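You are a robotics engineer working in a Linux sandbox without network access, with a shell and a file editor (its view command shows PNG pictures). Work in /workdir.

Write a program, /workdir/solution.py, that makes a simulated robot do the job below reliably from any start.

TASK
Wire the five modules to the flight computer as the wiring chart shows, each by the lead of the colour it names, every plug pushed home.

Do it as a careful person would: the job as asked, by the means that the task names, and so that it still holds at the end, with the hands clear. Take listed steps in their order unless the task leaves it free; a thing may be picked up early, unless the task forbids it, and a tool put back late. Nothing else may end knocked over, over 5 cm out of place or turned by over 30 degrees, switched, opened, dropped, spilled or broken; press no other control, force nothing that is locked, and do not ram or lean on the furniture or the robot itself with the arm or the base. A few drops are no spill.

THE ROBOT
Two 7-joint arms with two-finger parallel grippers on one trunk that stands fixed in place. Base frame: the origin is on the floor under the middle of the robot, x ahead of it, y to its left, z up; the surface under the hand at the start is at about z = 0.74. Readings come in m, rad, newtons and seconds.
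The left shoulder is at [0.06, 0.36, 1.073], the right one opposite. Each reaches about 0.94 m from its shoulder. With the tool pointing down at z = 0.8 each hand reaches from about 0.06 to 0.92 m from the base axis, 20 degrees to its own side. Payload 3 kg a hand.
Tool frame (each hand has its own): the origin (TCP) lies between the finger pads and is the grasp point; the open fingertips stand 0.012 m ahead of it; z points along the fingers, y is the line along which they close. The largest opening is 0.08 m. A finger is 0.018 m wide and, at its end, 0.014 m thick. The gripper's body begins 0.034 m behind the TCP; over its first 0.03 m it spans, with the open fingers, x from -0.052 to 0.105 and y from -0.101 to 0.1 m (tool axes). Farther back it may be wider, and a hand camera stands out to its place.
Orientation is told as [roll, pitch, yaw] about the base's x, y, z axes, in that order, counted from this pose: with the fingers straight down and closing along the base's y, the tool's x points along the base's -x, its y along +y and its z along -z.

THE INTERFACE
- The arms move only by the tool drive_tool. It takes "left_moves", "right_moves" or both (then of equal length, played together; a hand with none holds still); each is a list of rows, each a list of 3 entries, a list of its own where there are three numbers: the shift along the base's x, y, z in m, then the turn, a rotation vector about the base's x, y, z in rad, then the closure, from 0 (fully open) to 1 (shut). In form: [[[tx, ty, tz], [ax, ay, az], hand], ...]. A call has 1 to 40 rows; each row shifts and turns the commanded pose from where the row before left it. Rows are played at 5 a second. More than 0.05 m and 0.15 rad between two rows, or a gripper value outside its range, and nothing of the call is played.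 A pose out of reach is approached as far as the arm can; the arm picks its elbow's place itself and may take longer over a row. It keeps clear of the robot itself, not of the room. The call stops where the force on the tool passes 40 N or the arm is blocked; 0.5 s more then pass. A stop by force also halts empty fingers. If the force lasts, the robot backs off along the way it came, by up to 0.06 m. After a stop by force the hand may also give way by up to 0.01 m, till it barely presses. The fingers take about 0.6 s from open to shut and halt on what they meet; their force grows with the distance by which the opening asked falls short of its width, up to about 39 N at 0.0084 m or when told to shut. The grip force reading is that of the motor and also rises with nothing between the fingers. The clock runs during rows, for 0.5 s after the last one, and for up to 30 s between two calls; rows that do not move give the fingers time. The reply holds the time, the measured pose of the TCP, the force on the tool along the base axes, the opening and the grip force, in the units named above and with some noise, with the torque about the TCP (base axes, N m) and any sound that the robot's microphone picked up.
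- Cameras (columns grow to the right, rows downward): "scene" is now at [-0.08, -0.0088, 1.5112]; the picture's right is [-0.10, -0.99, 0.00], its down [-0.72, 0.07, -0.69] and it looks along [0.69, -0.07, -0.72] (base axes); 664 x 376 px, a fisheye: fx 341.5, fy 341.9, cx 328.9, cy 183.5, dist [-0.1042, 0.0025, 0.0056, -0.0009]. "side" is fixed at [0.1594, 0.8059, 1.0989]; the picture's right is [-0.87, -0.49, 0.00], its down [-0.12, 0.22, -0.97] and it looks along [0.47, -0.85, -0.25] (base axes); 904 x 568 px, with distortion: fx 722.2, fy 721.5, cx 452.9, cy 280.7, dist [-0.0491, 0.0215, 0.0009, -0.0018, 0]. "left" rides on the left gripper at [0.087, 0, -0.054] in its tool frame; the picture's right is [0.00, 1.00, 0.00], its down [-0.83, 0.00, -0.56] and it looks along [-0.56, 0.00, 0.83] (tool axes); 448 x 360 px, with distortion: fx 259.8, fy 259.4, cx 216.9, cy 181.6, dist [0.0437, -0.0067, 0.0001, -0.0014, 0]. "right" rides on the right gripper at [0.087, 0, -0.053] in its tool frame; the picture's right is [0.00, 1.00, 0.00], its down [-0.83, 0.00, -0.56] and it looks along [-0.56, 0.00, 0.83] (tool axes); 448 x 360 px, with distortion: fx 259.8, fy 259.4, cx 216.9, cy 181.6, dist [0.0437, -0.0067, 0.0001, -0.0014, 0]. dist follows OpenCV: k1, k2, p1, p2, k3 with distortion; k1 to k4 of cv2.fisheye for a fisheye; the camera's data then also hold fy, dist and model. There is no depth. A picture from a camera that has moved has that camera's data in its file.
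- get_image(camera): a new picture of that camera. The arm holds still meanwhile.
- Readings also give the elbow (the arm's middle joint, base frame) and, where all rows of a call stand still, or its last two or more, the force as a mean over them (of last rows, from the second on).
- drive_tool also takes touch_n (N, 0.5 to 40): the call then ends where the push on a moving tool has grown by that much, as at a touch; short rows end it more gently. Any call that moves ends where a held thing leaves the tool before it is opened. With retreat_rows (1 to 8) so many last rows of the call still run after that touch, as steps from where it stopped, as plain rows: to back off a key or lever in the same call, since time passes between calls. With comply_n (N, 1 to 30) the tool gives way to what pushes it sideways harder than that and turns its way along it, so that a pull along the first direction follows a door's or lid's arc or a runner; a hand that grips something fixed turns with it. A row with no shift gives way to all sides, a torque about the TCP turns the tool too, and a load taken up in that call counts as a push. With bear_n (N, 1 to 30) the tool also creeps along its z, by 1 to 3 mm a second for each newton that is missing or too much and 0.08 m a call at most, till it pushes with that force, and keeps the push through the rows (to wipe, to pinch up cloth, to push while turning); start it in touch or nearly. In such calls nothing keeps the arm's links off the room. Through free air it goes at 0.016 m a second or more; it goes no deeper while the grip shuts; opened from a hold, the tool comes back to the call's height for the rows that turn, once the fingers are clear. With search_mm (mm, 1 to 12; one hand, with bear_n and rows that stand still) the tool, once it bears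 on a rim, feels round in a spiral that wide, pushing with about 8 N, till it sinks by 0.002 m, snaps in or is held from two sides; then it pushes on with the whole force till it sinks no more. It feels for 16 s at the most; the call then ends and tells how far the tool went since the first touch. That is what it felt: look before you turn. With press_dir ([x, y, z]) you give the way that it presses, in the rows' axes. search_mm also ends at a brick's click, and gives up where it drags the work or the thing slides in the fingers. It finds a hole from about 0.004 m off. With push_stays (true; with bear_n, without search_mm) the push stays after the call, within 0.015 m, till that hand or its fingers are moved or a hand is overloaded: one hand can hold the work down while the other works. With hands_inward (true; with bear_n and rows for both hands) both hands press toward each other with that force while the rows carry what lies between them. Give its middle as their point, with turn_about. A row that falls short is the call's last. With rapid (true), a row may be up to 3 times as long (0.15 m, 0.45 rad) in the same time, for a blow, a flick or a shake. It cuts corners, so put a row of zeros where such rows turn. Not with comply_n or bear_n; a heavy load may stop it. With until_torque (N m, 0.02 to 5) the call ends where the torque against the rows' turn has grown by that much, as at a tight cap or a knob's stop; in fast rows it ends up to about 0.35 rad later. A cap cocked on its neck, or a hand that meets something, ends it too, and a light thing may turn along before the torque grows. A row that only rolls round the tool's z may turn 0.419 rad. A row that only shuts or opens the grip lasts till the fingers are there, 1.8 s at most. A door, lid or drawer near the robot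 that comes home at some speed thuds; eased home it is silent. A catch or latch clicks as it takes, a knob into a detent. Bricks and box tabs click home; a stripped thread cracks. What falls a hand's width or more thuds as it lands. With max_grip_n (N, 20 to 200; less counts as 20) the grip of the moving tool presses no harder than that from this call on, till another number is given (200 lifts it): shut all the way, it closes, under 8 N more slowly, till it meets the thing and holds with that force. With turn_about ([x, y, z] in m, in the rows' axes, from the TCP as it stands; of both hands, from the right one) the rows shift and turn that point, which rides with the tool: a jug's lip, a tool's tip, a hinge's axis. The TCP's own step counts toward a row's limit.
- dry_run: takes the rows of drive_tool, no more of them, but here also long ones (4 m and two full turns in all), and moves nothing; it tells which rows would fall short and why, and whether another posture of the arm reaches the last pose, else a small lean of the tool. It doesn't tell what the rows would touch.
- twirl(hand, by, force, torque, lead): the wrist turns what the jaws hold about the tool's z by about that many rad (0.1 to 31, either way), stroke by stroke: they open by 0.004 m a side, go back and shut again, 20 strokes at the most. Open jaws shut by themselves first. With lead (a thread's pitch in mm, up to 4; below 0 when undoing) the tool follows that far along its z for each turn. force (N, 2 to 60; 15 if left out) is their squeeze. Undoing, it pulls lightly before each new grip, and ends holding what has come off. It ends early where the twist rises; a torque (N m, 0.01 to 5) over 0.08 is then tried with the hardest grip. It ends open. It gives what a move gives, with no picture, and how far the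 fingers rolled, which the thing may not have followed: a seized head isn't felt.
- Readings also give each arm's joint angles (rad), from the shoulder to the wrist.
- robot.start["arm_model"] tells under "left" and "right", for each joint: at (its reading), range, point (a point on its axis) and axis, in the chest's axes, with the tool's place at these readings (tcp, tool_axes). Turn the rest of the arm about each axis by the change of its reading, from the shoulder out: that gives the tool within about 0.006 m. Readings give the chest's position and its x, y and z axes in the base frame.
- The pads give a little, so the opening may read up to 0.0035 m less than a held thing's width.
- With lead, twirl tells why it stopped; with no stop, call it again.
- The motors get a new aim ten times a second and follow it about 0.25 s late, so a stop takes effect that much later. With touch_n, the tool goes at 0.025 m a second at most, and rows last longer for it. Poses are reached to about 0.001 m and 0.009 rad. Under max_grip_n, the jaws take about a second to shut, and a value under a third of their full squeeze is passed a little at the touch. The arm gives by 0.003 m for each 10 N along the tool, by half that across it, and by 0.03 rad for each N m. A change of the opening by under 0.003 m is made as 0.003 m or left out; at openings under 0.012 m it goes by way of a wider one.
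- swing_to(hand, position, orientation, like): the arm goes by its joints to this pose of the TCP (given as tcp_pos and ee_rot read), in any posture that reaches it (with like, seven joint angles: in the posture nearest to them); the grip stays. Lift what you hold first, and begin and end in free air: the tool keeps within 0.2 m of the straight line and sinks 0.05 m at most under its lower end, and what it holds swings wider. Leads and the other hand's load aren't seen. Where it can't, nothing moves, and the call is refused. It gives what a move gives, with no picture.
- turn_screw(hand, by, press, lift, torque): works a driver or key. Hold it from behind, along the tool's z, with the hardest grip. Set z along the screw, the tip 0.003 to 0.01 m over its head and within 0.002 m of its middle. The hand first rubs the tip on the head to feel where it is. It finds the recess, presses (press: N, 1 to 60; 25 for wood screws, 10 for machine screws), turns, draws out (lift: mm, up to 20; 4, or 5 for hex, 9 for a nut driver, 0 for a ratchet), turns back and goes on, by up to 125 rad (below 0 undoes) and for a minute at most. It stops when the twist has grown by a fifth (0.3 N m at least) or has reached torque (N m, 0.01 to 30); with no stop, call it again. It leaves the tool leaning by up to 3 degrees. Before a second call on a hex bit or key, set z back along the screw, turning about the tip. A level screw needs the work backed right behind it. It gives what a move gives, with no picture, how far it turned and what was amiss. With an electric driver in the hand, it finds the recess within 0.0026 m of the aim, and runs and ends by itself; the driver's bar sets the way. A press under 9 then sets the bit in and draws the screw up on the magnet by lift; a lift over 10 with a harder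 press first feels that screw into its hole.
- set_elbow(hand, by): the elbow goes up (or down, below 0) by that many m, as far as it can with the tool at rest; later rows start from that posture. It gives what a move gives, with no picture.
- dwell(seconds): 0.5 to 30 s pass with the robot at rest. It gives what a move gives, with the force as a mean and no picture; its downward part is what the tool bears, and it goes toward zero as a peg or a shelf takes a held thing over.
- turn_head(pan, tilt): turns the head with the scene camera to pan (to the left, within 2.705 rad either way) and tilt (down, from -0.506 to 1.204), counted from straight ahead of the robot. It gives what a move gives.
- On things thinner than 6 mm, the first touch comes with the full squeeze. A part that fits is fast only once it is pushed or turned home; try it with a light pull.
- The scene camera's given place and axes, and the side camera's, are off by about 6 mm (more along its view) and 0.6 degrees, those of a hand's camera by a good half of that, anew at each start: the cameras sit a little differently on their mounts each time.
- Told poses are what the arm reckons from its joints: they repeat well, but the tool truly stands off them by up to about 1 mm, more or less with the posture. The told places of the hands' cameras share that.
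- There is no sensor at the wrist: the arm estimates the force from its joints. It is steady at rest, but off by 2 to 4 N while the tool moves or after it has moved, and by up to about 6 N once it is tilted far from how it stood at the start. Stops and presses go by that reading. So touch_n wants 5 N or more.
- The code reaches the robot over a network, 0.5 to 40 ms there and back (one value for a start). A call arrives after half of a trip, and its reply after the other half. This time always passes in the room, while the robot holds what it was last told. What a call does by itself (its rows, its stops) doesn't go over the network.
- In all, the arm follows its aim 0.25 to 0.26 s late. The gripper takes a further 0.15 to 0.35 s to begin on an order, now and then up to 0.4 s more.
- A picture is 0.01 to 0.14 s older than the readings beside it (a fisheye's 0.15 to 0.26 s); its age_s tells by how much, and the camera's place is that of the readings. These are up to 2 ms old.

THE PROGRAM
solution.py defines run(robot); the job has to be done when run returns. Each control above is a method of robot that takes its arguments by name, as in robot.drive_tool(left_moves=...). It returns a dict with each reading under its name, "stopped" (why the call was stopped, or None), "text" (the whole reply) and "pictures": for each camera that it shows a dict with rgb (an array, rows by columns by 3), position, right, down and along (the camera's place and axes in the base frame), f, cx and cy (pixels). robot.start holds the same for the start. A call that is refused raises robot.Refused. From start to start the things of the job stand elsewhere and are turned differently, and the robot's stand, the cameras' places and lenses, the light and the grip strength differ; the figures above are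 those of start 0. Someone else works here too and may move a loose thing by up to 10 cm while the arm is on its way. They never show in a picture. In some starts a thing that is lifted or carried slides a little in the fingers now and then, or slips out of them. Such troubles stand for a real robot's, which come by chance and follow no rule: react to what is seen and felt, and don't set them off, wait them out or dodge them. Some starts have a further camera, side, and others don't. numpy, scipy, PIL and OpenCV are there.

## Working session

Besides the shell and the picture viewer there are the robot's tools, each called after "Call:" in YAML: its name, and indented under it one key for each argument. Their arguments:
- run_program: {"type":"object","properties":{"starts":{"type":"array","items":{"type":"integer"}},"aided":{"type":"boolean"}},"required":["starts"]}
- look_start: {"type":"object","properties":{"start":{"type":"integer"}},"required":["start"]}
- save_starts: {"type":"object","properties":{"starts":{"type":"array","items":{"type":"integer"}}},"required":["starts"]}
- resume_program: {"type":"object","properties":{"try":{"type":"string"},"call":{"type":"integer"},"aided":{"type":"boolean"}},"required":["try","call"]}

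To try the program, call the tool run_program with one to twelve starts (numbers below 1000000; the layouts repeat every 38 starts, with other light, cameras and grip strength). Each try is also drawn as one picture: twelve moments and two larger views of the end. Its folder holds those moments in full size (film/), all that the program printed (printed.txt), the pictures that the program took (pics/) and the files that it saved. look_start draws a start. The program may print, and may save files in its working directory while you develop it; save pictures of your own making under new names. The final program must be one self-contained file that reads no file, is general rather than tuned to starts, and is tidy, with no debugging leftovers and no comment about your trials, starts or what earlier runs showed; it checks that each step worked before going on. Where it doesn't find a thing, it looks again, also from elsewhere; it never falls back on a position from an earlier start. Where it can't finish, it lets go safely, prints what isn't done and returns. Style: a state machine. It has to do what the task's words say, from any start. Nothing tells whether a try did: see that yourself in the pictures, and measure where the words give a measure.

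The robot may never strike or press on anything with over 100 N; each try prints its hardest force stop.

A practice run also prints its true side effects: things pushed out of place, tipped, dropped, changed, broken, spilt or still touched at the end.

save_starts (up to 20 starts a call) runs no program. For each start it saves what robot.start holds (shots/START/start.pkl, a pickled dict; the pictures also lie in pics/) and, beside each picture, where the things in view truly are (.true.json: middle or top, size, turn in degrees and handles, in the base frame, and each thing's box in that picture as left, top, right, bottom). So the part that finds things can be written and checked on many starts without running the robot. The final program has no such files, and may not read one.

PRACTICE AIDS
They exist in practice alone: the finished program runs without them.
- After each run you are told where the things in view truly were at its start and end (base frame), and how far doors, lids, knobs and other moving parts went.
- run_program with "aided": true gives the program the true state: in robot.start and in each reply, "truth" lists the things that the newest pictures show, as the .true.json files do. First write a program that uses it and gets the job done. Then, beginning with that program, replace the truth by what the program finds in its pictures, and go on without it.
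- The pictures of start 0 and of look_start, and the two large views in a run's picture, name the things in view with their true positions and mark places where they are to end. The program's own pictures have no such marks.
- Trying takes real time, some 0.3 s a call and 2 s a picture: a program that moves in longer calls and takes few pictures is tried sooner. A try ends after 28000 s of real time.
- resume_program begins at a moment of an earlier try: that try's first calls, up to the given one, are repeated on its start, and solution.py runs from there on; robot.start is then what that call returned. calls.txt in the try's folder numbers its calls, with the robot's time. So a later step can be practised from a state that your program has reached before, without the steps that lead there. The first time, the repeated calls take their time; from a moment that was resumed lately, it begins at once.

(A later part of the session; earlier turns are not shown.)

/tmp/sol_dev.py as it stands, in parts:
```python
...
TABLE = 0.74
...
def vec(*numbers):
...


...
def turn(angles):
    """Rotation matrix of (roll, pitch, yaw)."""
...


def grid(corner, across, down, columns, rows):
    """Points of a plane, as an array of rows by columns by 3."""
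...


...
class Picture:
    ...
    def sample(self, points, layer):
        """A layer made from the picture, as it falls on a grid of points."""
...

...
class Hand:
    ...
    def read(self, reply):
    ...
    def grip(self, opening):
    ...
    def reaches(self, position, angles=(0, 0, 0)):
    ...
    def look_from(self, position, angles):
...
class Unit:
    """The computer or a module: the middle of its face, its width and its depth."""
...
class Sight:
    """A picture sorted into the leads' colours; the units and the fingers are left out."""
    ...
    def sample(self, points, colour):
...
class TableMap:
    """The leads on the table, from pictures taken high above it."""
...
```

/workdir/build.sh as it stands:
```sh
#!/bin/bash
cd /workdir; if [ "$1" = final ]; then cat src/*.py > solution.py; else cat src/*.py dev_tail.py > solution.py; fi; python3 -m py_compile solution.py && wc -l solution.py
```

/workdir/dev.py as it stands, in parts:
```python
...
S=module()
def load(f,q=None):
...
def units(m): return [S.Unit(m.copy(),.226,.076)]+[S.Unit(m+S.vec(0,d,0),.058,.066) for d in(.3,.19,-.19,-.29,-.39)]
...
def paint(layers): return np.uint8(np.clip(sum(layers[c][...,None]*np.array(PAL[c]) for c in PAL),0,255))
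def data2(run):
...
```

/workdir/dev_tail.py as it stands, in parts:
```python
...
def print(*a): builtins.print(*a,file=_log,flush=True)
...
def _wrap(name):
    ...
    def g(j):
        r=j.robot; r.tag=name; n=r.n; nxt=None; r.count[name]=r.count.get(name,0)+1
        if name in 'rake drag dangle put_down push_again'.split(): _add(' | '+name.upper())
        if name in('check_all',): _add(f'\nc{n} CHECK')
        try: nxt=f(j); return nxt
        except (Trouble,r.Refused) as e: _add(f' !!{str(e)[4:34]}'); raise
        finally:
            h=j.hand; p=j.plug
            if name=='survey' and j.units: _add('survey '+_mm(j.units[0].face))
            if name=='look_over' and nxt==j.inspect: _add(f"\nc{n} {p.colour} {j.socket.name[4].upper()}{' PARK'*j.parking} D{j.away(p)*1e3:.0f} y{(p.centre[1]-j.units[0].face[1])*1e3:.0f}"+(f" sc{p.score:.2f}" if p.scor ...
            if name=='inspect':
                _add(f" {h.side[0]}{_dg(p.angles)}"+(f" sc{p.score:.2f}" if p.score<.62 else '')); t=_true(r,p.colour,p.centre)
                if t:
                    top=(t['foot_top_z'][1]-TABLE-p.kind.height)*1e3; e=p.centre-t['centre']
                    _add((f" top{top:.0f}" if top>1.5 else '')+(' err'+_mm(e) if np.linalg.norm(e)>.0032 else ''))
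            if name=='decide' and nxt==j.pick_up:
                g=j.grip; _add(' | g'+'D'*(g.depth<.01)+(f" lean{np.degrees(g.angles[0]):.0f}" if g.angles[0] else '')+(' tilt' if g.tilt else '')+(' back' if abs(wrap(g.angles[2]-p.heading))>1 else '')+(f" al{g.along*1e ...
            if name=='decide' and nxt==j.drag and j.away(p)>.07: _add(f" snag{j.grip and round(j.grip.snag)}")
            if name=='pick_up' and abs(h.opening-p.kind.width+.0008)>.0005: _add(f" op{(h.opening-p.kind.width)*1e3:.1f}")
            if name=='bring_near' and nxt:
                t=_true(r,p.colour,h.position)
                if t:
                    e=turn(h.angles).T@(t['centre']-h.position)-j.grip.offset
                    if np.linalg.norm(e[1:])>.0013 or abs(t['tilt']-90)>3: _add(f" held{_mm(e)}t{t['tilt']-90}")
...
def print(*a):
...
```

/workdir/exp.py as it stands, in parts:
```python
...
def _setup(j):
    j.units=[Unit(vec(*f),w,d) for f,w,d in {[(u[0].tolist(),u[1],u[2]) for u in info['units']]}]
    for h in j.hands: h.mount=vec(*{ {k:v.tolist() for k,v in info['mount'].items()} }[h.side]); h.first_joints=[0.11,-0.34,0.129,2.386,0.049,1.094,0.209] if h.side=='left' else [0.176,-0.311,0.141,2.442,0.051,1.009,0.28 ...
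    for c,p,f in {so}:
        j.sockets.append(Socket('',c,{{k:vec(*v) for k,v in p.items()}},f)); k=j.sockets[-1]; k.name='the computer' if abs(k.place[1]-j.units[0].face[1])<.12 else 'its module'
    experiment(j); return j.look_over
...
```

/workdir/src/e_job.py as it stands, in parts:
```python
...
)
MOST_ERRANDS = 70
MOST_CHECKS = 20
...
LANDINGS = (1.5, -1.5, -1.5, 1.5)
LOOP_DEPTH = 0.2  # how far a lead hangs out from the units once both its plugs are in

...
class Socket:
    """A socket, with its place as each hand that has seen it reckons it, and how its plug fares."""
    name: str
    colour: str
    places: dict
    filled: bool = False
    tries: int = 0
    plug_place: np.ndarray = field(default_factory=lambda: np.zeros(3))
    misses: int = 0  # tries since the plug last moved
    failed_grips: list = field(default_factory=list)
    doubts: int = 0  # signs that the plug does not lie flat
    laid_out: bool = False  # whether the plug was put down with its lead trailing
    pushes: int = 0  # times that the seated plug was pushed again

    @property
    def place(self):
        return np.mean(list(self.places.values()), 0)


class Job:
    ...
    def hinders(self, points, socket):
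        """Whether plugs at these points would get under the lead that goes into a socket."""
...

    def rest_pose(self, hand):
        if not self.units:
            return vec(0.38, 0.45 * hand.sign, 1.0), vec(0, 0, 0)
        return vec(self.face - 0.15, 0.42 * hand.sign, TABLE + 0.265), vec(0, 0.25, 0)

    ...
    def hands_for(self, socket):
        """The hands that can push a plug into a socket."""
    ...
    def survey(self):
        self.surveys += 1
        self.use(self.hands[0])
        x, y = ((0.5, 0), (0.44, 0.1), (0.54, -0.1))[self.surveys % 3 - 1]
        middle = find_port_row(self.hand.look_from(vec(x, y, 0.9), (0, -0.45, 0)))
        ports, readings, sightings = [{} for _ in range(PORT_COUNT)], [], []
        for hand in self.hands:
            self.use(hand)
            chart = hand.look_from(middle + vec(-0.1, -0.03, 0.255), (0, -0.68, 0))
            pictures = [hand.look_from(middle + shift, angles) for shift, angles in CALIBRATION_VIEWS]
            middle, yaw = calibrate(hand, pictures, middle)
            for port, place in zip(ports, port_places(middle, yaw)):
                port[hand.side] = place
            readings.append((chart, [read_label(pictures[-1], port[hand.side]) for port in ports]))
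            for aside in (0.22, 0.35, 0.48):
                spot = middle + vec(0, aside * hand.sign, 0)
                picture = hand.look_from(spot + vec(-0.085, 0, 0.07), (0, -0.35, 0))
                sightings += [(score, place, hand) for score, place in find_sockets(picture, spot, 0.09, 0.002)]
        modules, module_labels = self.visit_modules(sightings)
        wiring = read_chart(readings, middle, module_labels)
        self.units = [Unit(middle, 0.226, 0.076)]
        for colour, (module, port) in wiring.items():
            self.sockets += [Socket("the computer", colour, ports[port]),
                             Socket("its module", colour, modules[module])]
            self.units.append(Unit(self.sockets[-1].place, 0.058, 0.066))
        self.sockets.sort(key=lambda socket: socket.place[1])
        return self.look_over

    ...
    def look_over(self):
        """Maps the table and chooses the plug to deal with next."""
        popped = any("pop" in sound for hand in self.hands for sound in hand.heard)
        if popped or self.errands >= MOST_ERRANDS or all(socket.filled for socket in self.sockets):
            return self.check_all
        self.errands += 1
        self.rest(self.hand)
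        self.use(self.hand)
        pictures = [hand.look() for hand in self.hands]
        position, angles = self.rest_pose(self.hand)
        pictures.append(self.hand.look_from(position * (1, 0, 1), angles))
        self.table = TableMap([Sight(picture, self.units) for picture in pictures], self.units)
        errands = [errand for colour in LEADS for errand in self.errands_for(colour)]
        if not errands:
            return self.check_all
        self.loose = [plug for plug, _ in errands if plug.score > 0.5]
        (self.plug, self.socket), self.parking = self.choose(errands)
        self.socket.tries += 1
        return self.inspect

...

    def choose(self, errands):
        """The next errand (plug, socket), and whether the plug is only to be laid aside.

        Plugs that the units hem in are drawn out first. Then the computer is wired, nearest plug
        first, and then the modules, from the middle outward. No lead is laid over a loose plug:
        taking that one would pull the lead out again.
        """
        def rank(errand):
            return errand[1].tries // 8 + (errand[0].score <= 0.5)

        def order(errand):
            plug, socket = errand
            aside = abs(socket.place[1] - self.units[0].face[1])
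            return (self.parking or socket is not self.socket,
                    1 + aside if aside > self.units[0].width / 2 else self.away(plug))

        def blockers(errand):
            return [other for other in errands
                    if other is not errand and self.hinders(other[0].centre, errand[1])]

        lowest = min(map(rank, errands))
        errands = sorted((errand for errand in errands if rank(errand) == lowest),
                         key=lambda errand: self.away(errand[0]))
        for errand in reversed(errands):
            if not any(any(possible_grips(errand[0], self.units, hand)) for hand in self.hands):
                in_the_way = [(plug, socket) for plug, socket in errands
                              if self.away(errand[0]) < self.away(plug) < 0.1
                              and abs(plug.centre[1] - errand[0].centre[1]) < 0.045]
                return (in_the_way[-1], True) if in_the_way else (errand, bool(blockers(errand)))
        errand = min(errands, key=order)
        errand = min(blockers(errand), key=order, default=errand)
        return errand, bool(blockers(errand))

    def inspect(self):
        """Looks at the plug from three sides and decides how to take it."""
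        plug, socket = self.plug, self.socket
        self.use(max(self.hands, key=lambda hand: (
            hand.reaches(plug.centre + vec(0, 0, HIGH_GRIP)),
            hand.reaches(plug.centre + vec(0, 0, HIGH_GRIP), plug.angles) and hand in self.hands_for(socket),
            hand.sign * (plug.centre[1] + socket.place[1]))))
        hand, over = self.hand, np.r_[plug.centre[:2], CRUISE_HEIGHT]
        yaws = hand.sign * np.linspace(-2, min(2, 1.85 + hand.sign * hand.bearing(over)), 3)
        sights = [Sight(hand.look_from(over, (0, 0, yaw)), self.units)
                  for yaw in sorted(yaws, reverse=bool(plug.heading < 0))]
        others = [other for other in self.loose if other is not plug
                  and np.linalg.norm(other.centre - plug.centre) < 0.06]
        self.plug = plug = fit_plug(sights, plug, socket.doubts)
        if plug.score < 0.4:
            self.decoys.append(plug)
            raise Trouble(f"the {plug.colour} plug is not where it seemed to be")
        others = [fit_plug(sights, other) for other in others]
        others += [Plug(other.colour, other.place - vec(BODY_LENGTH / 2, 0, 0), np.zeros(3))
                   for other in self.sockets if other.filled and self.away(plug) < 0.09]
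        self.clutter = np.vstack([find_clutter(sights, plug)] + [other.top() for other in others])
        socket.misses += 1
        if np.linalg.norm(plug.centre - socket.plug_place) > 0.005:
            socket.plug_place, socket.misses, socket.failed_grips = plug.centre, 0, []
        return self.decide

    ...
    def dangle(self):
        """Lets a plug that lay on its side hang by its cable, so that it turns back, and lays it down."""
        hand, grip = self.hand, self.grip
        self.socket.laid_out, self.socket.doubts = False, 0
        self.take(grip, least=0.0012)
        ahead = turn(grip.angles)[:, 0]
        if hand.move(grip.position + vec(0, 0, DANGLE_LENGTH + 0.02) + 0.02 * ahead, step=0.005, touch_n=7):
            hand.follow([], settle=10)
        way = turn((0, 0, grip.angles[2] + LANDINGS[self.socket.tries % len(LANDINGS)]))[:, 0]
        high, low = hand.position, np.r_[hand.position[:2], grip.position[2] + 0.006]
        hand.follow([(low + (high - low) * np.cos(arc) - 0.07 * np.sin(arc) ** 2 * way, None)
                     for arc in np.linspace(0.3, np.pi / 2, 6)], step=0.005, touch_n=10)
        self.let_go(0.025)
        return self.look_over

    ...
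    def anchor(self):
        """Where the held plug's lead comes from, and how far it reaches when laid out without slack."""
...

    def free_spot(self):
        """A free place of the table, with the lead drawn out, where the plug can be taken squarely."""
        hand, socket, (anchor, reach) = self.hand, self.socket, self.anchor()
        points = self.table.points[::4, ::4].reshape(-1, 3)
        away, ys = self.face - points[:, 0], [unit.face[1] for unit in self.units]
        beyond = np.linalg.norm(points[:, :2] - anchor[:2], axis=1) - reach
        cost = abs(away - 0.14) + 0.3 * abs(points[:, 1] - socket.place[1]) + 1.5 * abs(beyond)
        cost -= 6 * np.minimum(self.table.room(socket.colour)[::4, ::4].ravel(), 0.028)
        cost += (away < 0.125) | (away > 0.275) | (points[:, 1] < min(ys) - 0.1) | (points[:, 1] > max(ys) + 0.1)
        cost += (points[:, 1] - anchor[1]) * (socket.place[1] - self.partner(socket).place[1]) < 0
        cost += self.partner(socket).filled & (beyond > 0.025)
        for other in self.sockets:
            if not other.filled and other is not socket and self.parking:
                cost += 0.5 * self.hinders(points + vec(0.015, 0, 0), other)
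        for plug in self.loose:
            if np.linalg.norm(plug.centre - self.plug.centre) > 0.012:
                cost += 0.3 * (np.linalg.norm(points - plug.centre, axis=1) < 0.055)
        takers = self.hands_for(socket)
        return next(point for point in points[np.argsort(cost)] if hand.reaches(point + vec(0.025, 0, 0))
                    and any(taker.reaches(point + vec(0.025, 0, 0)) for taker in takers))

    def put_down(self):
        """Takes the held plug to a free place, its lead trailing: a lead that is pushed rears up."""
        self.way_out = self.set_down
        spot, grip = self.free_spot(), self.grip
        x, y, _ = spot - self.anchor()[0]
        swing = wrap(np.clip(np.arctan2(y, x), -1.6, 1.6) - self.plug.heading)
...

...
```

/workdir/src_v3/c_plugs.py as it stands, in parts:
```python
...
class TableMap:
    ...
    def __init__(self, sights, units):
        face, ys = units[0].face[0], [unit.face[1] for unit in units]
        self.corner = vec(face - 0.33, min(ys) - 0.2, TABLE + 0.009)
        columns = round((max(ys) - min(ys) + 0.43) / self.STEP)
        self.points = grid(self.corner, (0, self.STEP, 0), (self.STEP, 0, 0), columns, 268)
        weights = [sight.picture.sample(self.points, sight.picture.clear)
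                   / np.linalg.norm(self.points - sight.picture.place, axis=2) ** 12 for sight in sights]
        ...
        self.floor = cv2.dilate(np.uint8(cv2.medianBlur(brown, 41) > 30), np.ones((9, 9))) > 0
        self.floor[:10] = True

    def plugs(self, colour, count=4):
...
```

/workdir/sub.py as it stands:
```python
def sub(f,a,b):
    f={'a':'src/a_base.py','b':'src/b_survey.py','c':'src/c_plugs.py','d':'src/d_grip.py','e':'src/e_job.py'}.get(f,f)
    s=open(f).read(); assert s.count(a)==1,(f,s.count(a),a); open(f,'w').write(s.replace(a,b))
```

```bash
cd /workdir && ls shots/3/pics; python3 - <<'E'
import json,glob,numpy as np
for f in glob.glob('shots/3/pics/*.true.json'):
    d=json.load(open(f)); print(f,[t['name'] for t in d] if isinstance(d,list) else d.keys())
E
ls *.py *.pkl *.json *.txt 2>/dev/null | tr '\n' ' '; grep -l "0.174\|\.174" *.py
```

```text
000_left.json
000_left.png
000_left.true.json
000_right.json
000_right.png
000_right.true.json
000_scene.json
000_scene.png
000_scene.true.json
000_side.json
000_side.png
000_side.true.json
shots/3/pics/000_side.true.json dict_keys(['time_s', 'things'])
shots/3/pics/000_scene.true.json dict_keys(['time_s', 'things'])
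shots/3/pics/000_right.true.json dict_keys(['time_s', 'things'])
shots/3/pics/000_left.true.json dict_keys(['time_s', 'things'])
ba.pkl ba.py c.py c2.py cal1.py cal2.py collect_tail.py dev.py dev_tail.py e1.py e10.py e11.py e12.py e2.py e3.py e4.py e5.py e6.py e7.py e8.py e9.py exp.py geo.py hist.py lib0.py lib1.py mont.py solution.py sub.py t1.py t2.py t3.py t4.py t5.py xs.py ba.py
t2.py
```

```bash
cd /workdir && python3 - <<'E'
import json,glob,numpy as np
for s in range(38):
    T={}
    for f in glob.glob(f'shots/{s}/pics/*.true.json'):
        for t in json.load(open(f))['things']:
            T[(t['name'],tuple(np.round(t['centre'],2)))]=t
    P=np.array([t['centre'] for t in T.values() if 'plug' in t['name']])
    face=min(f for f in (.635,.685,.735,.785) if f>P[:,0].max()+.012)
    y0=min((-.065,-.015,.035,.085),key=lambda y:abs(P[:,1].mean()+.004-y))
    o=f'{s:2d} f{face*1e3:.0f} y{y0*1e3:4.0f} '
    for col in 'white green yellow blue red'.split():
        P=sorted([t['centre'] for t in T.values() if t['name']==col+' plug'],key=lambda p:-p[1])
        o+=col[0]+' '+' '.join(f'{(face-p[0])*1e2:.0f},{(p[1]-y0)*1e2:.0f}' for p in P)+'|'
    print(o)
E
```

```text
 0 f735 y -15 w 3,40 12,-8|g 22,30 24,-18|y 17,24 12,-24|b 8,18 9,-31|r 19,17 17,-31|
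 1 f735 y  35 w 6,32 4,-16|g 22,30 25,-18|y 9,23 16,-25|b 6,9 7,-40|r 19,19 11,-28|
 2 f685 y  35 w 4,35 5,-13|g 23,33 24,-15|y 15,26 4,-19|b 8,12 13,-36|r 4,22 11,-25|
 3 f735 y -15 w 8,40 3,-8|g 24,34 22,-14|y 9,24 17,-24|b 5,13 7,-35|r 1,2 16,-43|
 4 f735 y  35 w 5,40 12,-8|g 18,39 25,-9|y 19,20 12,-28|b 5,9 11,-40|r 27,11 22,-37|
 5 f685 y  35 w 8,35 15,-13|g 14,38 21,-9|y 12,18 5,-28|b 8,8 14,-40|r 4,17 11,-30|
 6 f735 y  35 w 6,31 4,-17|g 23,33 23,-15|y 20,22 16,-26|b 3,12 13,-35|r 17,9 21,-39|
 7 f685 y  35 w 10,37 11,-9|g 19,31 24,-17|y 14,13 4,-32|b 14,22 8,-24|r 18,20 21,-28|
 8 f685 y -15 w 14,39 4,-8|g 16,30 26,-17|y 9,23 16,-25|b 12,11 10,-38|r 25,22 20,-25|
 9 f635 y -15 w 5,36 8,-11|g 21,28 22,-20|y 16,28 12,-20|b 8,16 14,-31|r 23,0 8,-43|
10 f785 y -65 w 6,38 10,-10|g 15,28 23,-19|y 10,23 13,-25|b 4,24 6,-25|r 13,17 18,-31|
11 f785 y  35 w 2,46 2,0|g 20,23 25,-25|y 11,11 15,-34|b 11,24 12,-24|r 17,21 21,-26|
12 f685 y -65 w 3,32 12,-15|g 20,36 23,-12|y 18,24 13,-24|b 5,13 4,-35|r 19,11 25,-37|
13 f635 y -65 w 5,42 8,-5|g 23,22 25,-26|y 10,27 16,-21|b 5,11 7,-38|r 22,15 12,-32|
14 f685 y  35 w 11,34 14,-14|g 20,26 24,-22|y 5,29 4,-19|b 8,22 11,-27|r 19,12 14,-36|Traceback (most recent call last):
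  File "<stdin>", line 8, in <module>
ValueError: min() iterable argument is empty
```

```bash
cd /workdir && cp -r src src_v4 && python3 - <<'E'
from sub import sub
s=open('src/e_job.py').read()
def cut(a,b,new):
    global s
    i=s.index(a); j=s.index(b,i); s=s[:i]+new+s[j:]
cut('    name: str\n    colour','    filled: bool','''    colour: str
    on_module: bool
    side: int  # 1 if the lead's module stands left of the computer, -1 if right
    places: dict
''')
s=s.replace('''    pushes: int = 0  # times that the seated plug was pushed again
''','''    dangles: int = 0
    pushes: int = 0  # times that the seated plug was pushed again

    @property
    def name(self):
        return "its module" if self.on_module else "the computer"
''')
s=s.replace('''            self.sockets += [Socket("the computer", colour, ports[port]),
                             Socket("its module", colour, modules[module])]
            self.units.append(Unit(self.sockets[-1].place, 0.058, 0.066))
''','''            (place,) = modules[module].values()
            side = 1 if place[1] > middle[1] else -1
            self.sockets += [Socket(colour, False, side, ports[port]),
                             Socket(colour, True, side, modules[module])]
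            self.units.append(Unit(place, 0.058, 0.066))
''')
s=s.replace('''    def rest_pose(self, hand):''','''    def to_draw_out(self, socket):
        """Whether a socket's plug is the one by which a still untouched lead is drawn to its side."""
        return socket.on_module and not socket.laid_out and not self.partner(socket).tries

    def rest_pose(self, hand):''')
s=s.replace("return vec(self.face - 0.15, 0.42 * hand.sign, TABLE + 0.265), vec(0, 0.25, 0)",
"return self.units[0].face + vec(-0.15, 0.42 * hand.sign, 0.232), vec(0, 0.25, 0)")
s=s.replace('''        pictures.append(self.hand.look_from(position * (1, 0, 1), angles))''','''        pictures.append(self.hand.look_from(position - vec(0, 0.42 * self.hand.sign, 0), angles))''')
cut('    def choose(self','    def inspect','''    def choose(self, errands):
        """The next errand (plug, socket), and whether the plug is only to be laid aside.

        Each lead is first drawn out to its module's side, so that the leads part and are from then
        on only pulled. Then one side is wired after the other: the computer, nearest plug first,
        and the modules, from the middle outward. No lead is laid over a loose plug: taking that
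        one would pull the lead out again.
        """
        def waits(socket):
            return socket.on_module and any(other is self.partner(socket) for _, other in errands)

        def order(errand):
            plug, socket = errand
            last = socket.tries // 8 + (plug.score <= 0.5)
            if self.to_draw_out(socket):
                return False, last, 0, -socket.side, -self.away(plug)
            resumed = socket is self.socket and not self.parking
            place = 1 + socket.side * socket.place[1] if socket.on_module else self.away(plug)
            return waits(socket), last, 2 - resumed, -socket.side, place

        def blockers(errand):
            return [other for other in errands if other is not errand and other[1].tries < 16
                    and self.hinders(other[0].centre, errand[1])]

        errand = min(errands, key=order)
        if self.to_draw_out(errand[1]):
            return errand, True
        errand = min(blockers(errand), key=order, default=errand)
        return errand, waits(errand[1]) or bool(blockers(errand))

''')
s=s.replace('''        way = turn((0, 0, grip.angles[2] + LANDINGS[self.socket.tries % len(LANDINGS)]))[:, 0]''','''        way = turn((0, 0, grip.angles[2] + LANDINGS[self.socket.dangles % len(LANDINGS)]))[:, 0]
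        self.socket.dangles += 1''')
cut('    def free_spot(self)','    def put_down','''    def lane_cost(self, points):
        """Favours the far end of the table on the plug's side, in a lane clear of the units."""
        goal = self.units[0].face + vec(-0.09 - 0.7 * self.away(self.plug), self.socket.side * LANE_END, 0)
        return abs(points - goal) @ (1, 0.4, 0)

    def regrip_cost(self, points):
        """Favours places near the plug's socket, with its lead drawn out, where it can be taken squarely."""
        socket, (anchor, reach) = self.socket, self.anchor()
        away, y, partner = self.face - points[:, 0], points[:, 1], self.partner(socket)
        beyond = np.linalg.norm(points[:, :2] - anchor[:2], axis=1) - reach
        cost = abs(away - 0.14) + 0.3 * abs(y - socket.place[1]) + 1.5 * abs(beyond) + (away < 0.125)
        cost += (y - anchor[1]) * (socket.place[1] - partner.place[1]) < 0
        cost += partner.filled & (beyond > 0.025)
        for other in self.sockets:
            if not other.filled and other is not socket and self.parking:
                cost += 0.5 * self.hinders(points + vec(0.015, 0, 0), other)
        return cost

    def free_spot(self):
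        """The best free place of the table for the held plug."""
        socket, table = self.socket, self.table
        points, room, rim = (layer[::4, ::4].reshape(-1, *layer.shape[2:])
                             for layer in (table.points, table.room(socket.colour), table.rim))
        cost = self.lane_cost(points) if self.to_draw_out(socket) else self.regrip_cost(points)
        cost += (rim < 0.045) - 6 * np.minimum(room, 0.028)
        for plug in self.loose:
            if np.linalg.norm(plug.centre - self.plug.centre) > 0.012:
                cost += 0.3 * (np.linalg.norm(points - plug.centre, axis=1) < 0.055)
        return next(point for point in points[np.argsort(cost)] if self.hand.reaches(point + vec(0.025, 0, 0))
                    and any(hand.reaches(point + vec(0.025, 0, 0)) for hand in self.hands_for(socket)))

''')
s=s.replace("LOOP_DEPTH = 0.2 ","LANE_END = 0.62  # how far to the side of the computer's middle a lead is drawn, if the table allows\nLOOP_DEPTH = 0.2 ")
s=s.replace("MOST_ERRANDS = 70","MOST_ERRANDS = 80")
open('src/e_job.py','w').write(s)
sub('c','''        face, ys = units[0].face[0], [unit.face[1] for unit in units]
        self.corner = vec(face - 0.33, min(ys) - 0.2, TABLE + 0.009)
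        columns = round((max(ys) - min(ys) + 0.43) / self.STEP)
        self.points = grid(self.corner, (0, self.STEP, 0), (self.STEP, 0, 0), columns, 268)
''','''        corner = np.r_[units[0].face[:2] - (0.33, 0.7), TABLE + 0.009]
        self.points = grid(corner, (0, self.STEP, 0), (self.STEP, 0, 0), 860, 268)
''')
sub('c','''        self.floor[:10] = True
''','''        self.floor[:10] = self.floor[:, :10] = self.floor[:, -10:] = True
        self.rim = cv2.distanceTransform(np.uint8(~self.floor), cv2.DIST_L2, 3) * self.STEP
''')
E
python3 - <<'E'
import sys; sys.path.insert(0,'/workdir')
from dev import *
I=[]
for r in ('026_start17','026_start12','026_start21'):
    info,log=data2(r); L=[x for x in log if x['tag']=='look_over'][:3]
    T=S.TableMap([S.Sight(x['p'],info['U']) for x in L],info['U'])
    seen=sum(x['p'].sample(T.points,x['p'].clear) for x in L)
    im=paint(T.layers); im[T.floor]=(60,60,120); im[(T.rim<.045)&~T.floor]//=2; im[(T.rim<.045)&~T.floor]+=40; im[seen<.1]=(120,0,120)
    I.append(im[::-1,::-1]); print(info['U'][0].face)
cv2.imwrite('/tmp/a.png',np.vstack(I))
E
```

```text
[0.7352194  0.08401824 0.77375533]
[ 0.68449133 -0.01464998  0.77363276]
[0.63447795 0.08460477 0.77375466]
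```

View /tmp/a.png

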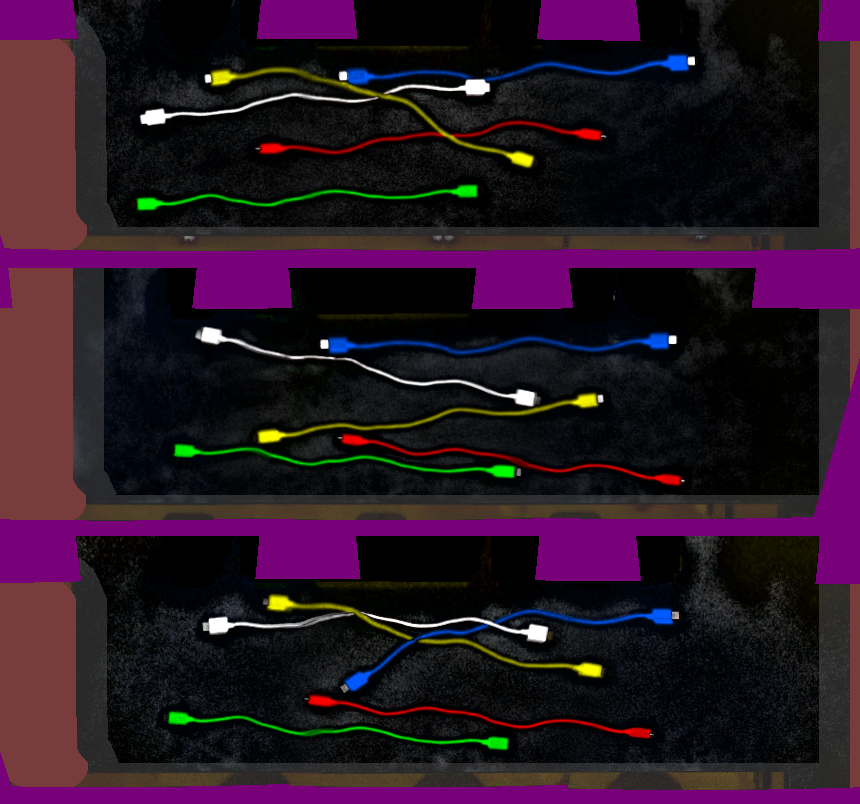

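```bash
cd /workdir && python3 - <<'E'
from sub import sub
sub('c','''        self.floor[:10] = self.floor[:, :10] = self.floor[:, -10:] = True
        self.rim = cv2.distanceTransform(np.uint8(~self.floor), cv2.DIST_L2, 3) * self.STEP
''','''        self.floor[:10] = True
        top = cv2.medianBlur(np.where(total < 1, 255, brown).astype(np.uint8), 41) < 30
        self.rim = cv2.distanceTransform(np.uint8(top & ~self.floor), cv2.DIST_L2, 3) * self.STEP
''')
sub('e','vec(-0.09 - 0.7 * self.away(self.plug)','vec(-0.085 - 0.6 * self.away(self.plug)')
E
cat > t6.py <<'E'
from dev import *
I=[]
for r in sys.argv[1:]:
    info,log=data2(r); L=[x for x in log if x['tag']=='look_over'][:3]
    T=S.TableMap([S.Sight(x['p'],info['U']) for x in L],info['U'])
    im=paint(T.layers); im[T.floor]=(60,60,120); im[(T.rim<.045)&~T.floor]//=2; im[(T.rim<.045)&~T.floor]+=60
    I.append(cv2.resize(im[::-1,::-1],None,fx=.5,fy=.5,interpolation=cv2.INTER_AREA))
cv2.imwrite('/tmp/a.png',np.vstack([np.hstack(I[i:i+3]) for i in range(0,len(I),3)]))
E
python3 t6.py $(ls runs | grep ^026)
```

```text
(no output)
```

View /tmp/a.png

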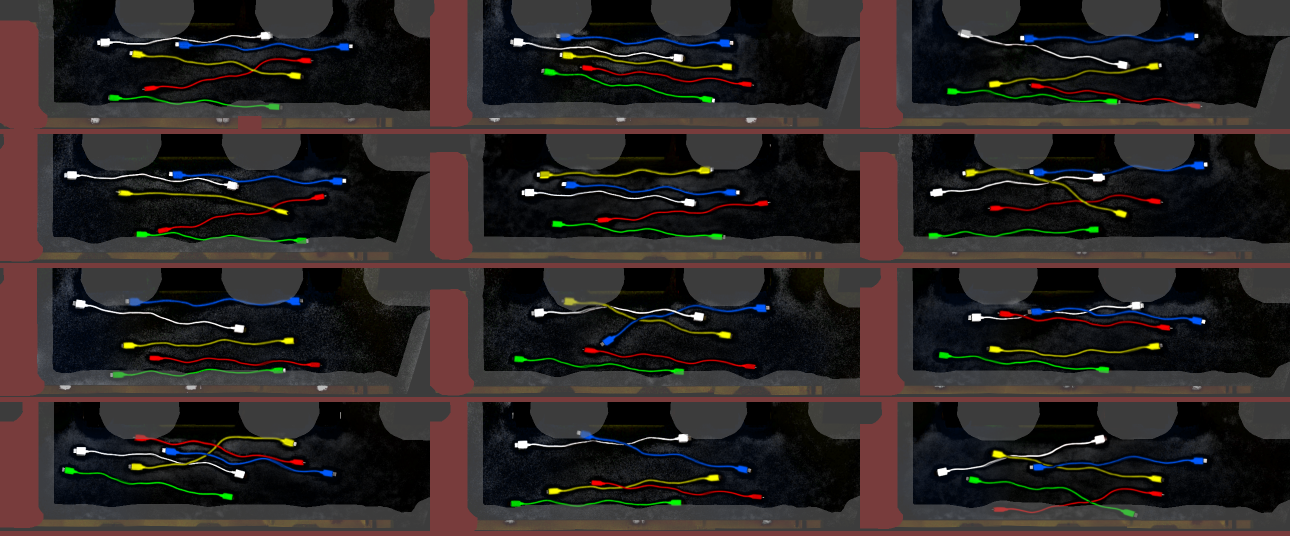

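```bash
cd /workdir && python3 - <<'E'
from sub import sub
sub('exp.py',"""        j.sockets.append(Socket('',c,{{k:vec(*v) for k,v in p.items()}},f)); k=j.sockets[-1]; k.name='the computer' if abs(k.place[1]-j.units[0].face[1])<.12 else 'its module'""",
"""        j.sockets.append(Socket(c,False,1 if c in('white','green') else -1,{{k:vec(*v) for k,v in p.items()}},f,1)); k=j.sockets[-1]; k.on_module=abs(k.place[1]-j.units[0].face[1])>.12""")
sub('dev_tail.py',"{' PARK'*j.parking}","{' OUT' if j.to_draw_out(j.socket) else ' PARK'*j.parking}")
E
./build.sh
```

```text
1439 solution.py
```

Call:
run_program:
  starts: [12,17,21,5]
  aided: true

```text
start 12: the program ran to its end; ended at 1496 s after 808 calls; force stops 2, the hardest at 40 N; side effects: none; picture: runs/042_start12/film.png
truly, at the start (base frame, m): white lead middle [0.607, 0.022, 0.743]; white plug middle [0.654, 0.259, 0.746], turned -11.0 degrees; white plug middle [0.561, -0.214, 0.746], turned 169.0 degrees; green lead middle [0.467, 0.058, 0.743]; green plug middle [0.482, 0.297, 0.746], turned -4.0 degrees; green plug middle [0.451, -0.183, 0.746], turned 176.0 degrees; yellow lead middle [0.531, -0.068, 0.743]; yellow plug middle [0.504, 0.171, 0.746], turned 7.0 degrees; yellow plug middle [0.558, -0.306, 0.746], turned -173.0 degrees; blue lead middle [0.644, -0.174, 0.743]; blue plug middle [0.64, 0.069, 0.747], turned 1.0 degrees; blue plug middle [0.647, -0.416, 0.747], turned -179.0 degrees; red lead middle [0.469, -0.193, 0.743]; red plug middle [0.498, 0.046, 0.746], turned -7.0 degrees; red plug middle [0.439, -0.432, 0.746], turned 173.0 degrees; wiring chart middle [0.851, -0.018, 0.885], turned -89.0 degrees
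truly, at the end (base frame, m): white lead middle [0.56, 0.154, 0.754]; white plug middle [0.67, 0.285, 0.774], turned -90.0 degrees; white plug middle [0.67, 0.029, 0.774], turned -90.0 degrees; green lead middle [0.556, 0.058, 0.754]; green plug middle [0.67, 0.175, 0.773], turned -90.0 degrees; green plug middle [0.67, -0.059, 0.774], turned -90.0 degrees; yellow lead middle [0.57, -0.081, 0.756]; yellow plug middle [0.67, 0.073, 0.774], turned -90.0 degrees; yellow plug middle [0.67, -0.204, 0.774], turned -91.0 degrees; blue lead middle [0.572, -0.152, 0.754]; blue plug middle [0.672, -0.015, 0.774], turned -90.0 degrees; blue plug middle [0.672, -0.305, 0.774], turned -90.0 degrees; red lead middle [0.569, -0.25, 0.756]; red plug middle [0.671, -0.103, 0.774], turned -90.0 degrees; red plug middle [0.671, -0.405, 0.774], turned -90.0 degrees
All five modules are wired.
t 1494 {'look_over': 29, 'put_down': 11, 'rake': 2, 'drag': 3, 'push_home': 11, 'check_all': 5, 'recover': 1}

start 17: the program ran to its end; ended at 1283 s after 676 calls; force stops 0; side effects: none; picture: runs/042_start17/film.png
truly, at the start (base frame, m): white lead middle [0.658, 0.201, 0.743]; white plug middle [0.629, 0.44, 0.746], turned 8.0 degrees; white plug middle [0.674, -0.039, 0.746], turned -179.0 degrees; green lead middle [0.509, 0.213, 0.743]; green plug middle [0.5, 0.453, 0.746], turned 2.0 degrees; green plug middle [0.518, -0.028, 0.746], turned -178.0 degrees; yellow lead middle [0.653, 0.112, 0.745]; yellow plug middle [0.691, 0.342, 0.746], turned 7.0 degrees; yellow plug middle [0.567, -0.11, 0.746], turned 163.0 degrees; blue lead middle [0.701, -0.103, 0.743]; blue plug middle [0.69, 0.14, 0.747], turned 2.0 degrees; blue plug middle [0.711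, -0.345, 0.747], turned -177.0 degrees; red lead middle [0.602, 0.028, 0.743]; red plug middle [0.583, 0.268, 0.746], turned 2.0 degrees; red plug middle [0.604, -0.211, 0.746], turned 172.0 degrees; wiring chart middle [0.904, 0.02, 0.885], turned -88.0 degrees
truly, at the end (base frame, m): white lead middle [0.611, 0.253, 0.753]; white plug middle [0.72, 0.385, 0.774], turned -90.0 degrees; white plug middle [0.72, 0.129, 0.774], turned -90.0 degrees; green lead middle [0.606, 0.158, 0.755]; green plug middle [0.72, 0.275, 0.774], turned -90.0 degrees; green plug middle [0.72, 0.041, 0.774], turned -90.0 degrees; yellow lead middle [0.613, 0.032, 0.755]; yellow plug middle [0.72, 0.173, 0.774], turned -90.0 degrees; yellow plug middle [0.721, -0.105, 0.774], turned -90.0 degrees; blue lead middle [0.616, -0.061, 0.756]; blue plug middle [0.721, 0.085, 0.774], turned -90.0 degrees; blue plug middle [0.722, -0.205, 0.774], turned -90.0 degrees; red lead middle [0.619, -0.153, 0.755]; red plug middle [0.721, -0.003, 0.774], turned -89.0 degrees; red plug middle [0.721, -0.305, 0.774], turned -90.0 degrees
All five modules are wired.
t 1283 {'look_over': 27, 'put_down': 12, 'recover': 2, 'push_home': 10, 'drag': 3, 'check_all': 1}

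start 21: the program ran to its end; ended at 1851 s after 962 calls; force stops 0; side effects: none; picture: runs/042_start21/film.png
truly, at the start (base frame, m): white lead middle [0.581, 0.106, 0.743]; white plug middle [0.572, 0.346, 0.746], turned 4.0 degrees; white plug middle [0.561, -0.132, 0.747], turned 170.0 degrees; green lead middle [0.415, 0.167, 0.743]; green plug middle [0.433, 0.407, 0.746], turned -4.0 degrees; green plug middle [0.396, -0.073, 0.746], turned 175.0 degrees; yellow lead middle [0.557, 0.022, 0.744]; yellow plug middle [0.608, 0.255, 0.746], turned -4.0 degrees; yellow plug middle [0.506, -0.212, 0.746], turned 170.0 degrees; blue lead middle [0.57, -0.081, 0.744]; blue plug middle [0.489, 0.141, 0.747], turned 34.0 degrees; blue plug middle [0.586, -0.321, 0.747], turned 179.0 degrees; red lead middle [0.436, -0.045, 0.743]; red plug middle [0.46, 0.194, 0.746], turned -6.0 degrees; red plug middle [0.411, -0.285, 0.746], turned 174.0 degrees; wiring chart middle [0.801, 0.022, 0.885], turned -90.0 degrees
truly, at the end (base frame, m): white lead middle [0.564, 0.195, 0.767]; white plug middle [0.62, 0.384, 0.774], turned 94.0 degrees; white plug middle [0.621, 0.129, 0.774], turned -90.0 degrees; green lead middle [0.533, 0.164, 0.754]; green plug middle [0.62, 0.275, 0.774], turned -90.0 degrees; green plug middle [0.62, 0.041, 0.774], turned -90.0 degrees; yellow lead middle [0.545, 0.06, 0.764]; yellow plug middle [0.62, 0.173, 0.774], turned -90.0 degrees; yellow plug middle [0.62, -0.105, 0.774], turned -90.0 degrees; blue lead middle [0.516, -0.063, 0.753]; blue plug middle [0.622, 0.084, 0.774], turned -87.0 degrees; blue plug middle [0.622, -0.205, 0.774], turned -90.0 degrees; red lead middle [0.574, -0.099,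 0.775]; red plug middle [0.62, -0.002, 0.774], turned -94.0 degrees; red plug middle [0.62, -0.303, 0.774], turned -97.0 degrees
All five modules are wired.
t 1850 {'look_over': 40, 'put_down': 18, 'push_home': 12, 'recover': 10, 'dangle': 7, 'check_all': 3, 'drag': 1}

start 5: the program ran to its end; ended at 1140 s after 597 calls; force stops 0; side effects: none; picture: runs/042_start5/film.png
truly, at the start (base frame, m): white lead middle [0.586, 0.143, 0.743]; white plug middle [0.608, 0.383, 0.746], turned -2.0 degrees; white plug middle [0.54, -0.092, 0.746], turned 164.0 degrees; green lead middle [0.511, 0.18, 0.743]; green plug middle [0.549, 0.418, 0.746], turned -9.0 degrees; green plug middle [0.472, -0.057, 0.746], turned 171.0 degrees; yellow lead middle [0.611, -0.012, 0.744]; yellow plug middle [0.561, 0.216, 0.746], turned -3.0 degrees; yellow plug middle [0.636, -0.24, 0.746], turned 163.0 degrees; blue lead middle [0.578, -0.124, 0.744]; blue plug middle [0.607, 0.115, 0.748], turned -6.0 degrees; blue plug middle [0.542, -0.361, 0.747], turned 171.0 degrees; red lead middle [0.616, -0.032, 0.744]; red plug middle [0.648, 0.205, 0.746], turned -6.0 degrees; red plug middle [0.576, -0.269, 0.746], turned 175.0 degrees; wiring chart middle [0.851, -0.01, 0.885], turned -90.0 degrees
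truly, at the end (base frame, m): white lead middle [0.559, 0.204, 0.755]; white plug middle [0.67, 0.335, 0.775], turned -89.0 degrees; white plug middle [0.67, 0.079, 0.774], turned -90.0 degrees; green lead middle [0.556, 0.111, 0.754]; green plug middle [0.67, 0.225, 0.774], turned -90.0 degrees; green plug middle [0.67, -0.009, 0.774], turned -90.0 degrees; yellow lead middle [0.563, -0.017, 0.756]; yellow plug middle [0.67, 0.123, 0.774], turned -89.0 degrees; yellow plug middle [0.67, -0.154, 0.774], turned -90.0 degrees; blue lead middle [0.566, -0.113, 0.756]; blue plug middle [0.672, 0.035, 0.774], turned -90.0 degrees; blue plug middle [0.673, -0.255, 0.774], turned -90.0 degrees; red lead middle [0.569, -0.202, 0.756]; red plug middle [0.671, -0.053, 0.774], turned -90.0 degrees; red plug middle [0.671, -0.355, 0.774], turned -90.0 degrees
All five modules are wired.
t 1140 {'look_over': 21, 'put_down': 9, 'rake': 1, 'push_home': 10, 'check_all': 2}
```

```bash
cd /workdir && cut -c1-150 runs/042_start21/log.txt; python3 hist.py 042_start21 0 640 520 -550 .4
```

```text
 ~ ~survey (634.3 84.7 773.7)
c80 green M OUT D202 y323 l(1 -2 86) | gD | PUT_DOWN
c100 white M OUT D62 y262 l(-2 -0 94) | g lean-10 al-20 | PUT_DOWN <Tz21.7> <Tz20.6>
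c122 red M OUT D224 y-371 r(-2 -4 -96) | gD | PUT_DOWN
c144 yellow M OUT D129 y-290 r(2 -1 -100) | gD | PUT_DOWN
c166 blue M OUT D48 y-407 r(1 2 -116) | g tilt | PUT_DOWN <Tz19.6>
c188 white C D163 y-262 r(-12 3 -107) top6 | g op0.4 <T(-6.6 0.2 -0.0)> <Ssank(-3.9 0.5 2.6)> <T(-3.0 0.9 2.6)> <T(-2.7 1.1 2.6)> !!white plug did not
c220 white C D120 y-221 r(-89 -1 -106) top8 | DANGLE <Tz23.3> ~
c242 white C D104 y-184 sc0.54 l(90 -0 -57) top8 | gD op-8.6 | PUT_DOWN
c264 white C D124 y-271 r(-90 0 -91) top8 | DANGLE <Tz27.1> !!fingers meet something beside 
c281 white C D124 y-271 r(-89 -0 -91) top8 | g op-8.8 | PUT_DOWN ~
c301 white C D124 y-289 r(-90 -1 -92) top8 | DANGLE <Tz27.5> !!fingers meet something beside 
c318 white C D124 y-289 r(-90 0 -92) top8 | gD op-8.6 | PUT_DOWN <Tz18.9> ~
c339 white C D124 y-307 r(-90 -0 -91) top8 | DANGLE <Tz16.0> !!fingers meet something beside 
c356 green C D230 y-52 l(4 0 -92) | gD <T(-5.1 -0.3 -0.7)> < snap(-0.0 -0.4 -0.4)>
c382 white M PARK D119 y124 l(-2 0 83) | gD | PUT_DOWN <Tz16.1> ~
c403 green M D212 y314 l(1 -2 91) | gD <T(-4.9 -0.1 -0.4)> < snap(1.3 -0.3 -0.2)> ~
c429 yellow C D162 y-82 l(-1 -2 89) | g snag1 <T(-5.6 -0.4 0.3)> < snap(0.3 -0.5 0.2)>
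c455 blue C D180 y-133 r(-5 0 99) sc0.60 | gD al20 snag1 | PUT_DOWN
c476 blue C D124 y-205 r(-1 17 93) top9 | gD <T(-7.0 -0.0 -0.9)> <T(-4.0 0.3 -0.8)> < snap(-1.2 0.6 -0.9)>
c503 red C D196 y-149 r(0 3 84) | gD <T(-5.0 -0.2 -1.3)> < snap(0.2 0.1 -0.9)>
c527 yellow M D171 y-323 r(-3 -2 -93) | g snag1 <T(-4.2 0.3 -0.8)> < snap(1.1 0.4 -0.9)>
c552 white C D117 y-310 r(-90 0 -97) top8 | gD op-8.6 | PUT_DOWN
c572 blue M D147 y-409 r(-1 -2 -87) | gD <T(-4.4 -0.0 -0.2)> < snap(1.2 -0.0 -0.1)>
c596 white C D120 y-328 r(90 0 -112) top8 | DANGLE <Tz16.4> !!fingers meet something beside 
c612 white C D119 y-326 r(90 0 -112) top8 | gD op-8.6 | PUT_DOWN ~
c632 white C D136 y-338 r(90 0 -94) top8 | DANGLE <Tz16.0> !!fingers meet something beside 
c649 white C D136 y-338 r(90 1 -94) top8 | gD op-8.6 | PUT_DOWN
c669 white C D138 y-343 r(90 -0 -92) top8 | DANGLE
c690 white C D117 y-347 r(1 1 -102) | gD <T(-5.1 0.4 -0.8)> < snap(1.1 0.6 -0.8)>
c716 white M D196 y52 l(1 1 121) | g back | PUT_DOWN
c739 white M D129 y373 l(-0 -2 103) | gD <T(-3.8 -0.4 -0.6)> < snap(1.4 0.0 -0.6)>
c763 red M D218 y-227 r(1 -3 -90) | gD <T(-5.4 0.3 -0.7)> < snap(0.5 -0.1 -0.7)>
c789 CHECK r+ b+ y+ r+ g+ b+ w1.6/0.85 | PUSH_AGAIN <Tz52.2> !!fingers meet something beside 
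c809 white C D7 y43 l(-1 -1 14) top28 | gD al-5 snag3 <Tz42.6> !!plug was held back or slipped  | PUT_DOWN <Tz43.6> !!plug was held back or slipped  <
c831 white C D7 y41 l(0 0 17) top28 | g lean-10 tilt al-20 snag7 op0.1 | PUT_DOWN <Tz49.2> !!plug was held back or slipped  <Tz48.6> <Tz41.0>
c852 white C D6 y40 l(-2 -3 21) top28 | DRAG <Tz51.2> < popz49.1>
c868 CHECK r+ b+ y+ r+ ~ g+ b+ w- y+ g+ w+
c892 white C D35 y47 l(8 20 41) top15 | g lean-5 tilt op0.8 | PUT_DOWN ~
c912 white C D166 y-44 l(-12 -2 -110) top6 | gD op1.0 held(-0.8 -0.1 0.3)t4 <T(-7.5 0.2 -0.4)> <Ssank(-2.1 -0.9 -1.7)> < snap(2.7 -0.9 -1.5)>
c938 CHECK r+ b+ y+ r+ g+ b+ w+ y+ g+ w+
All five modules are wired.
```

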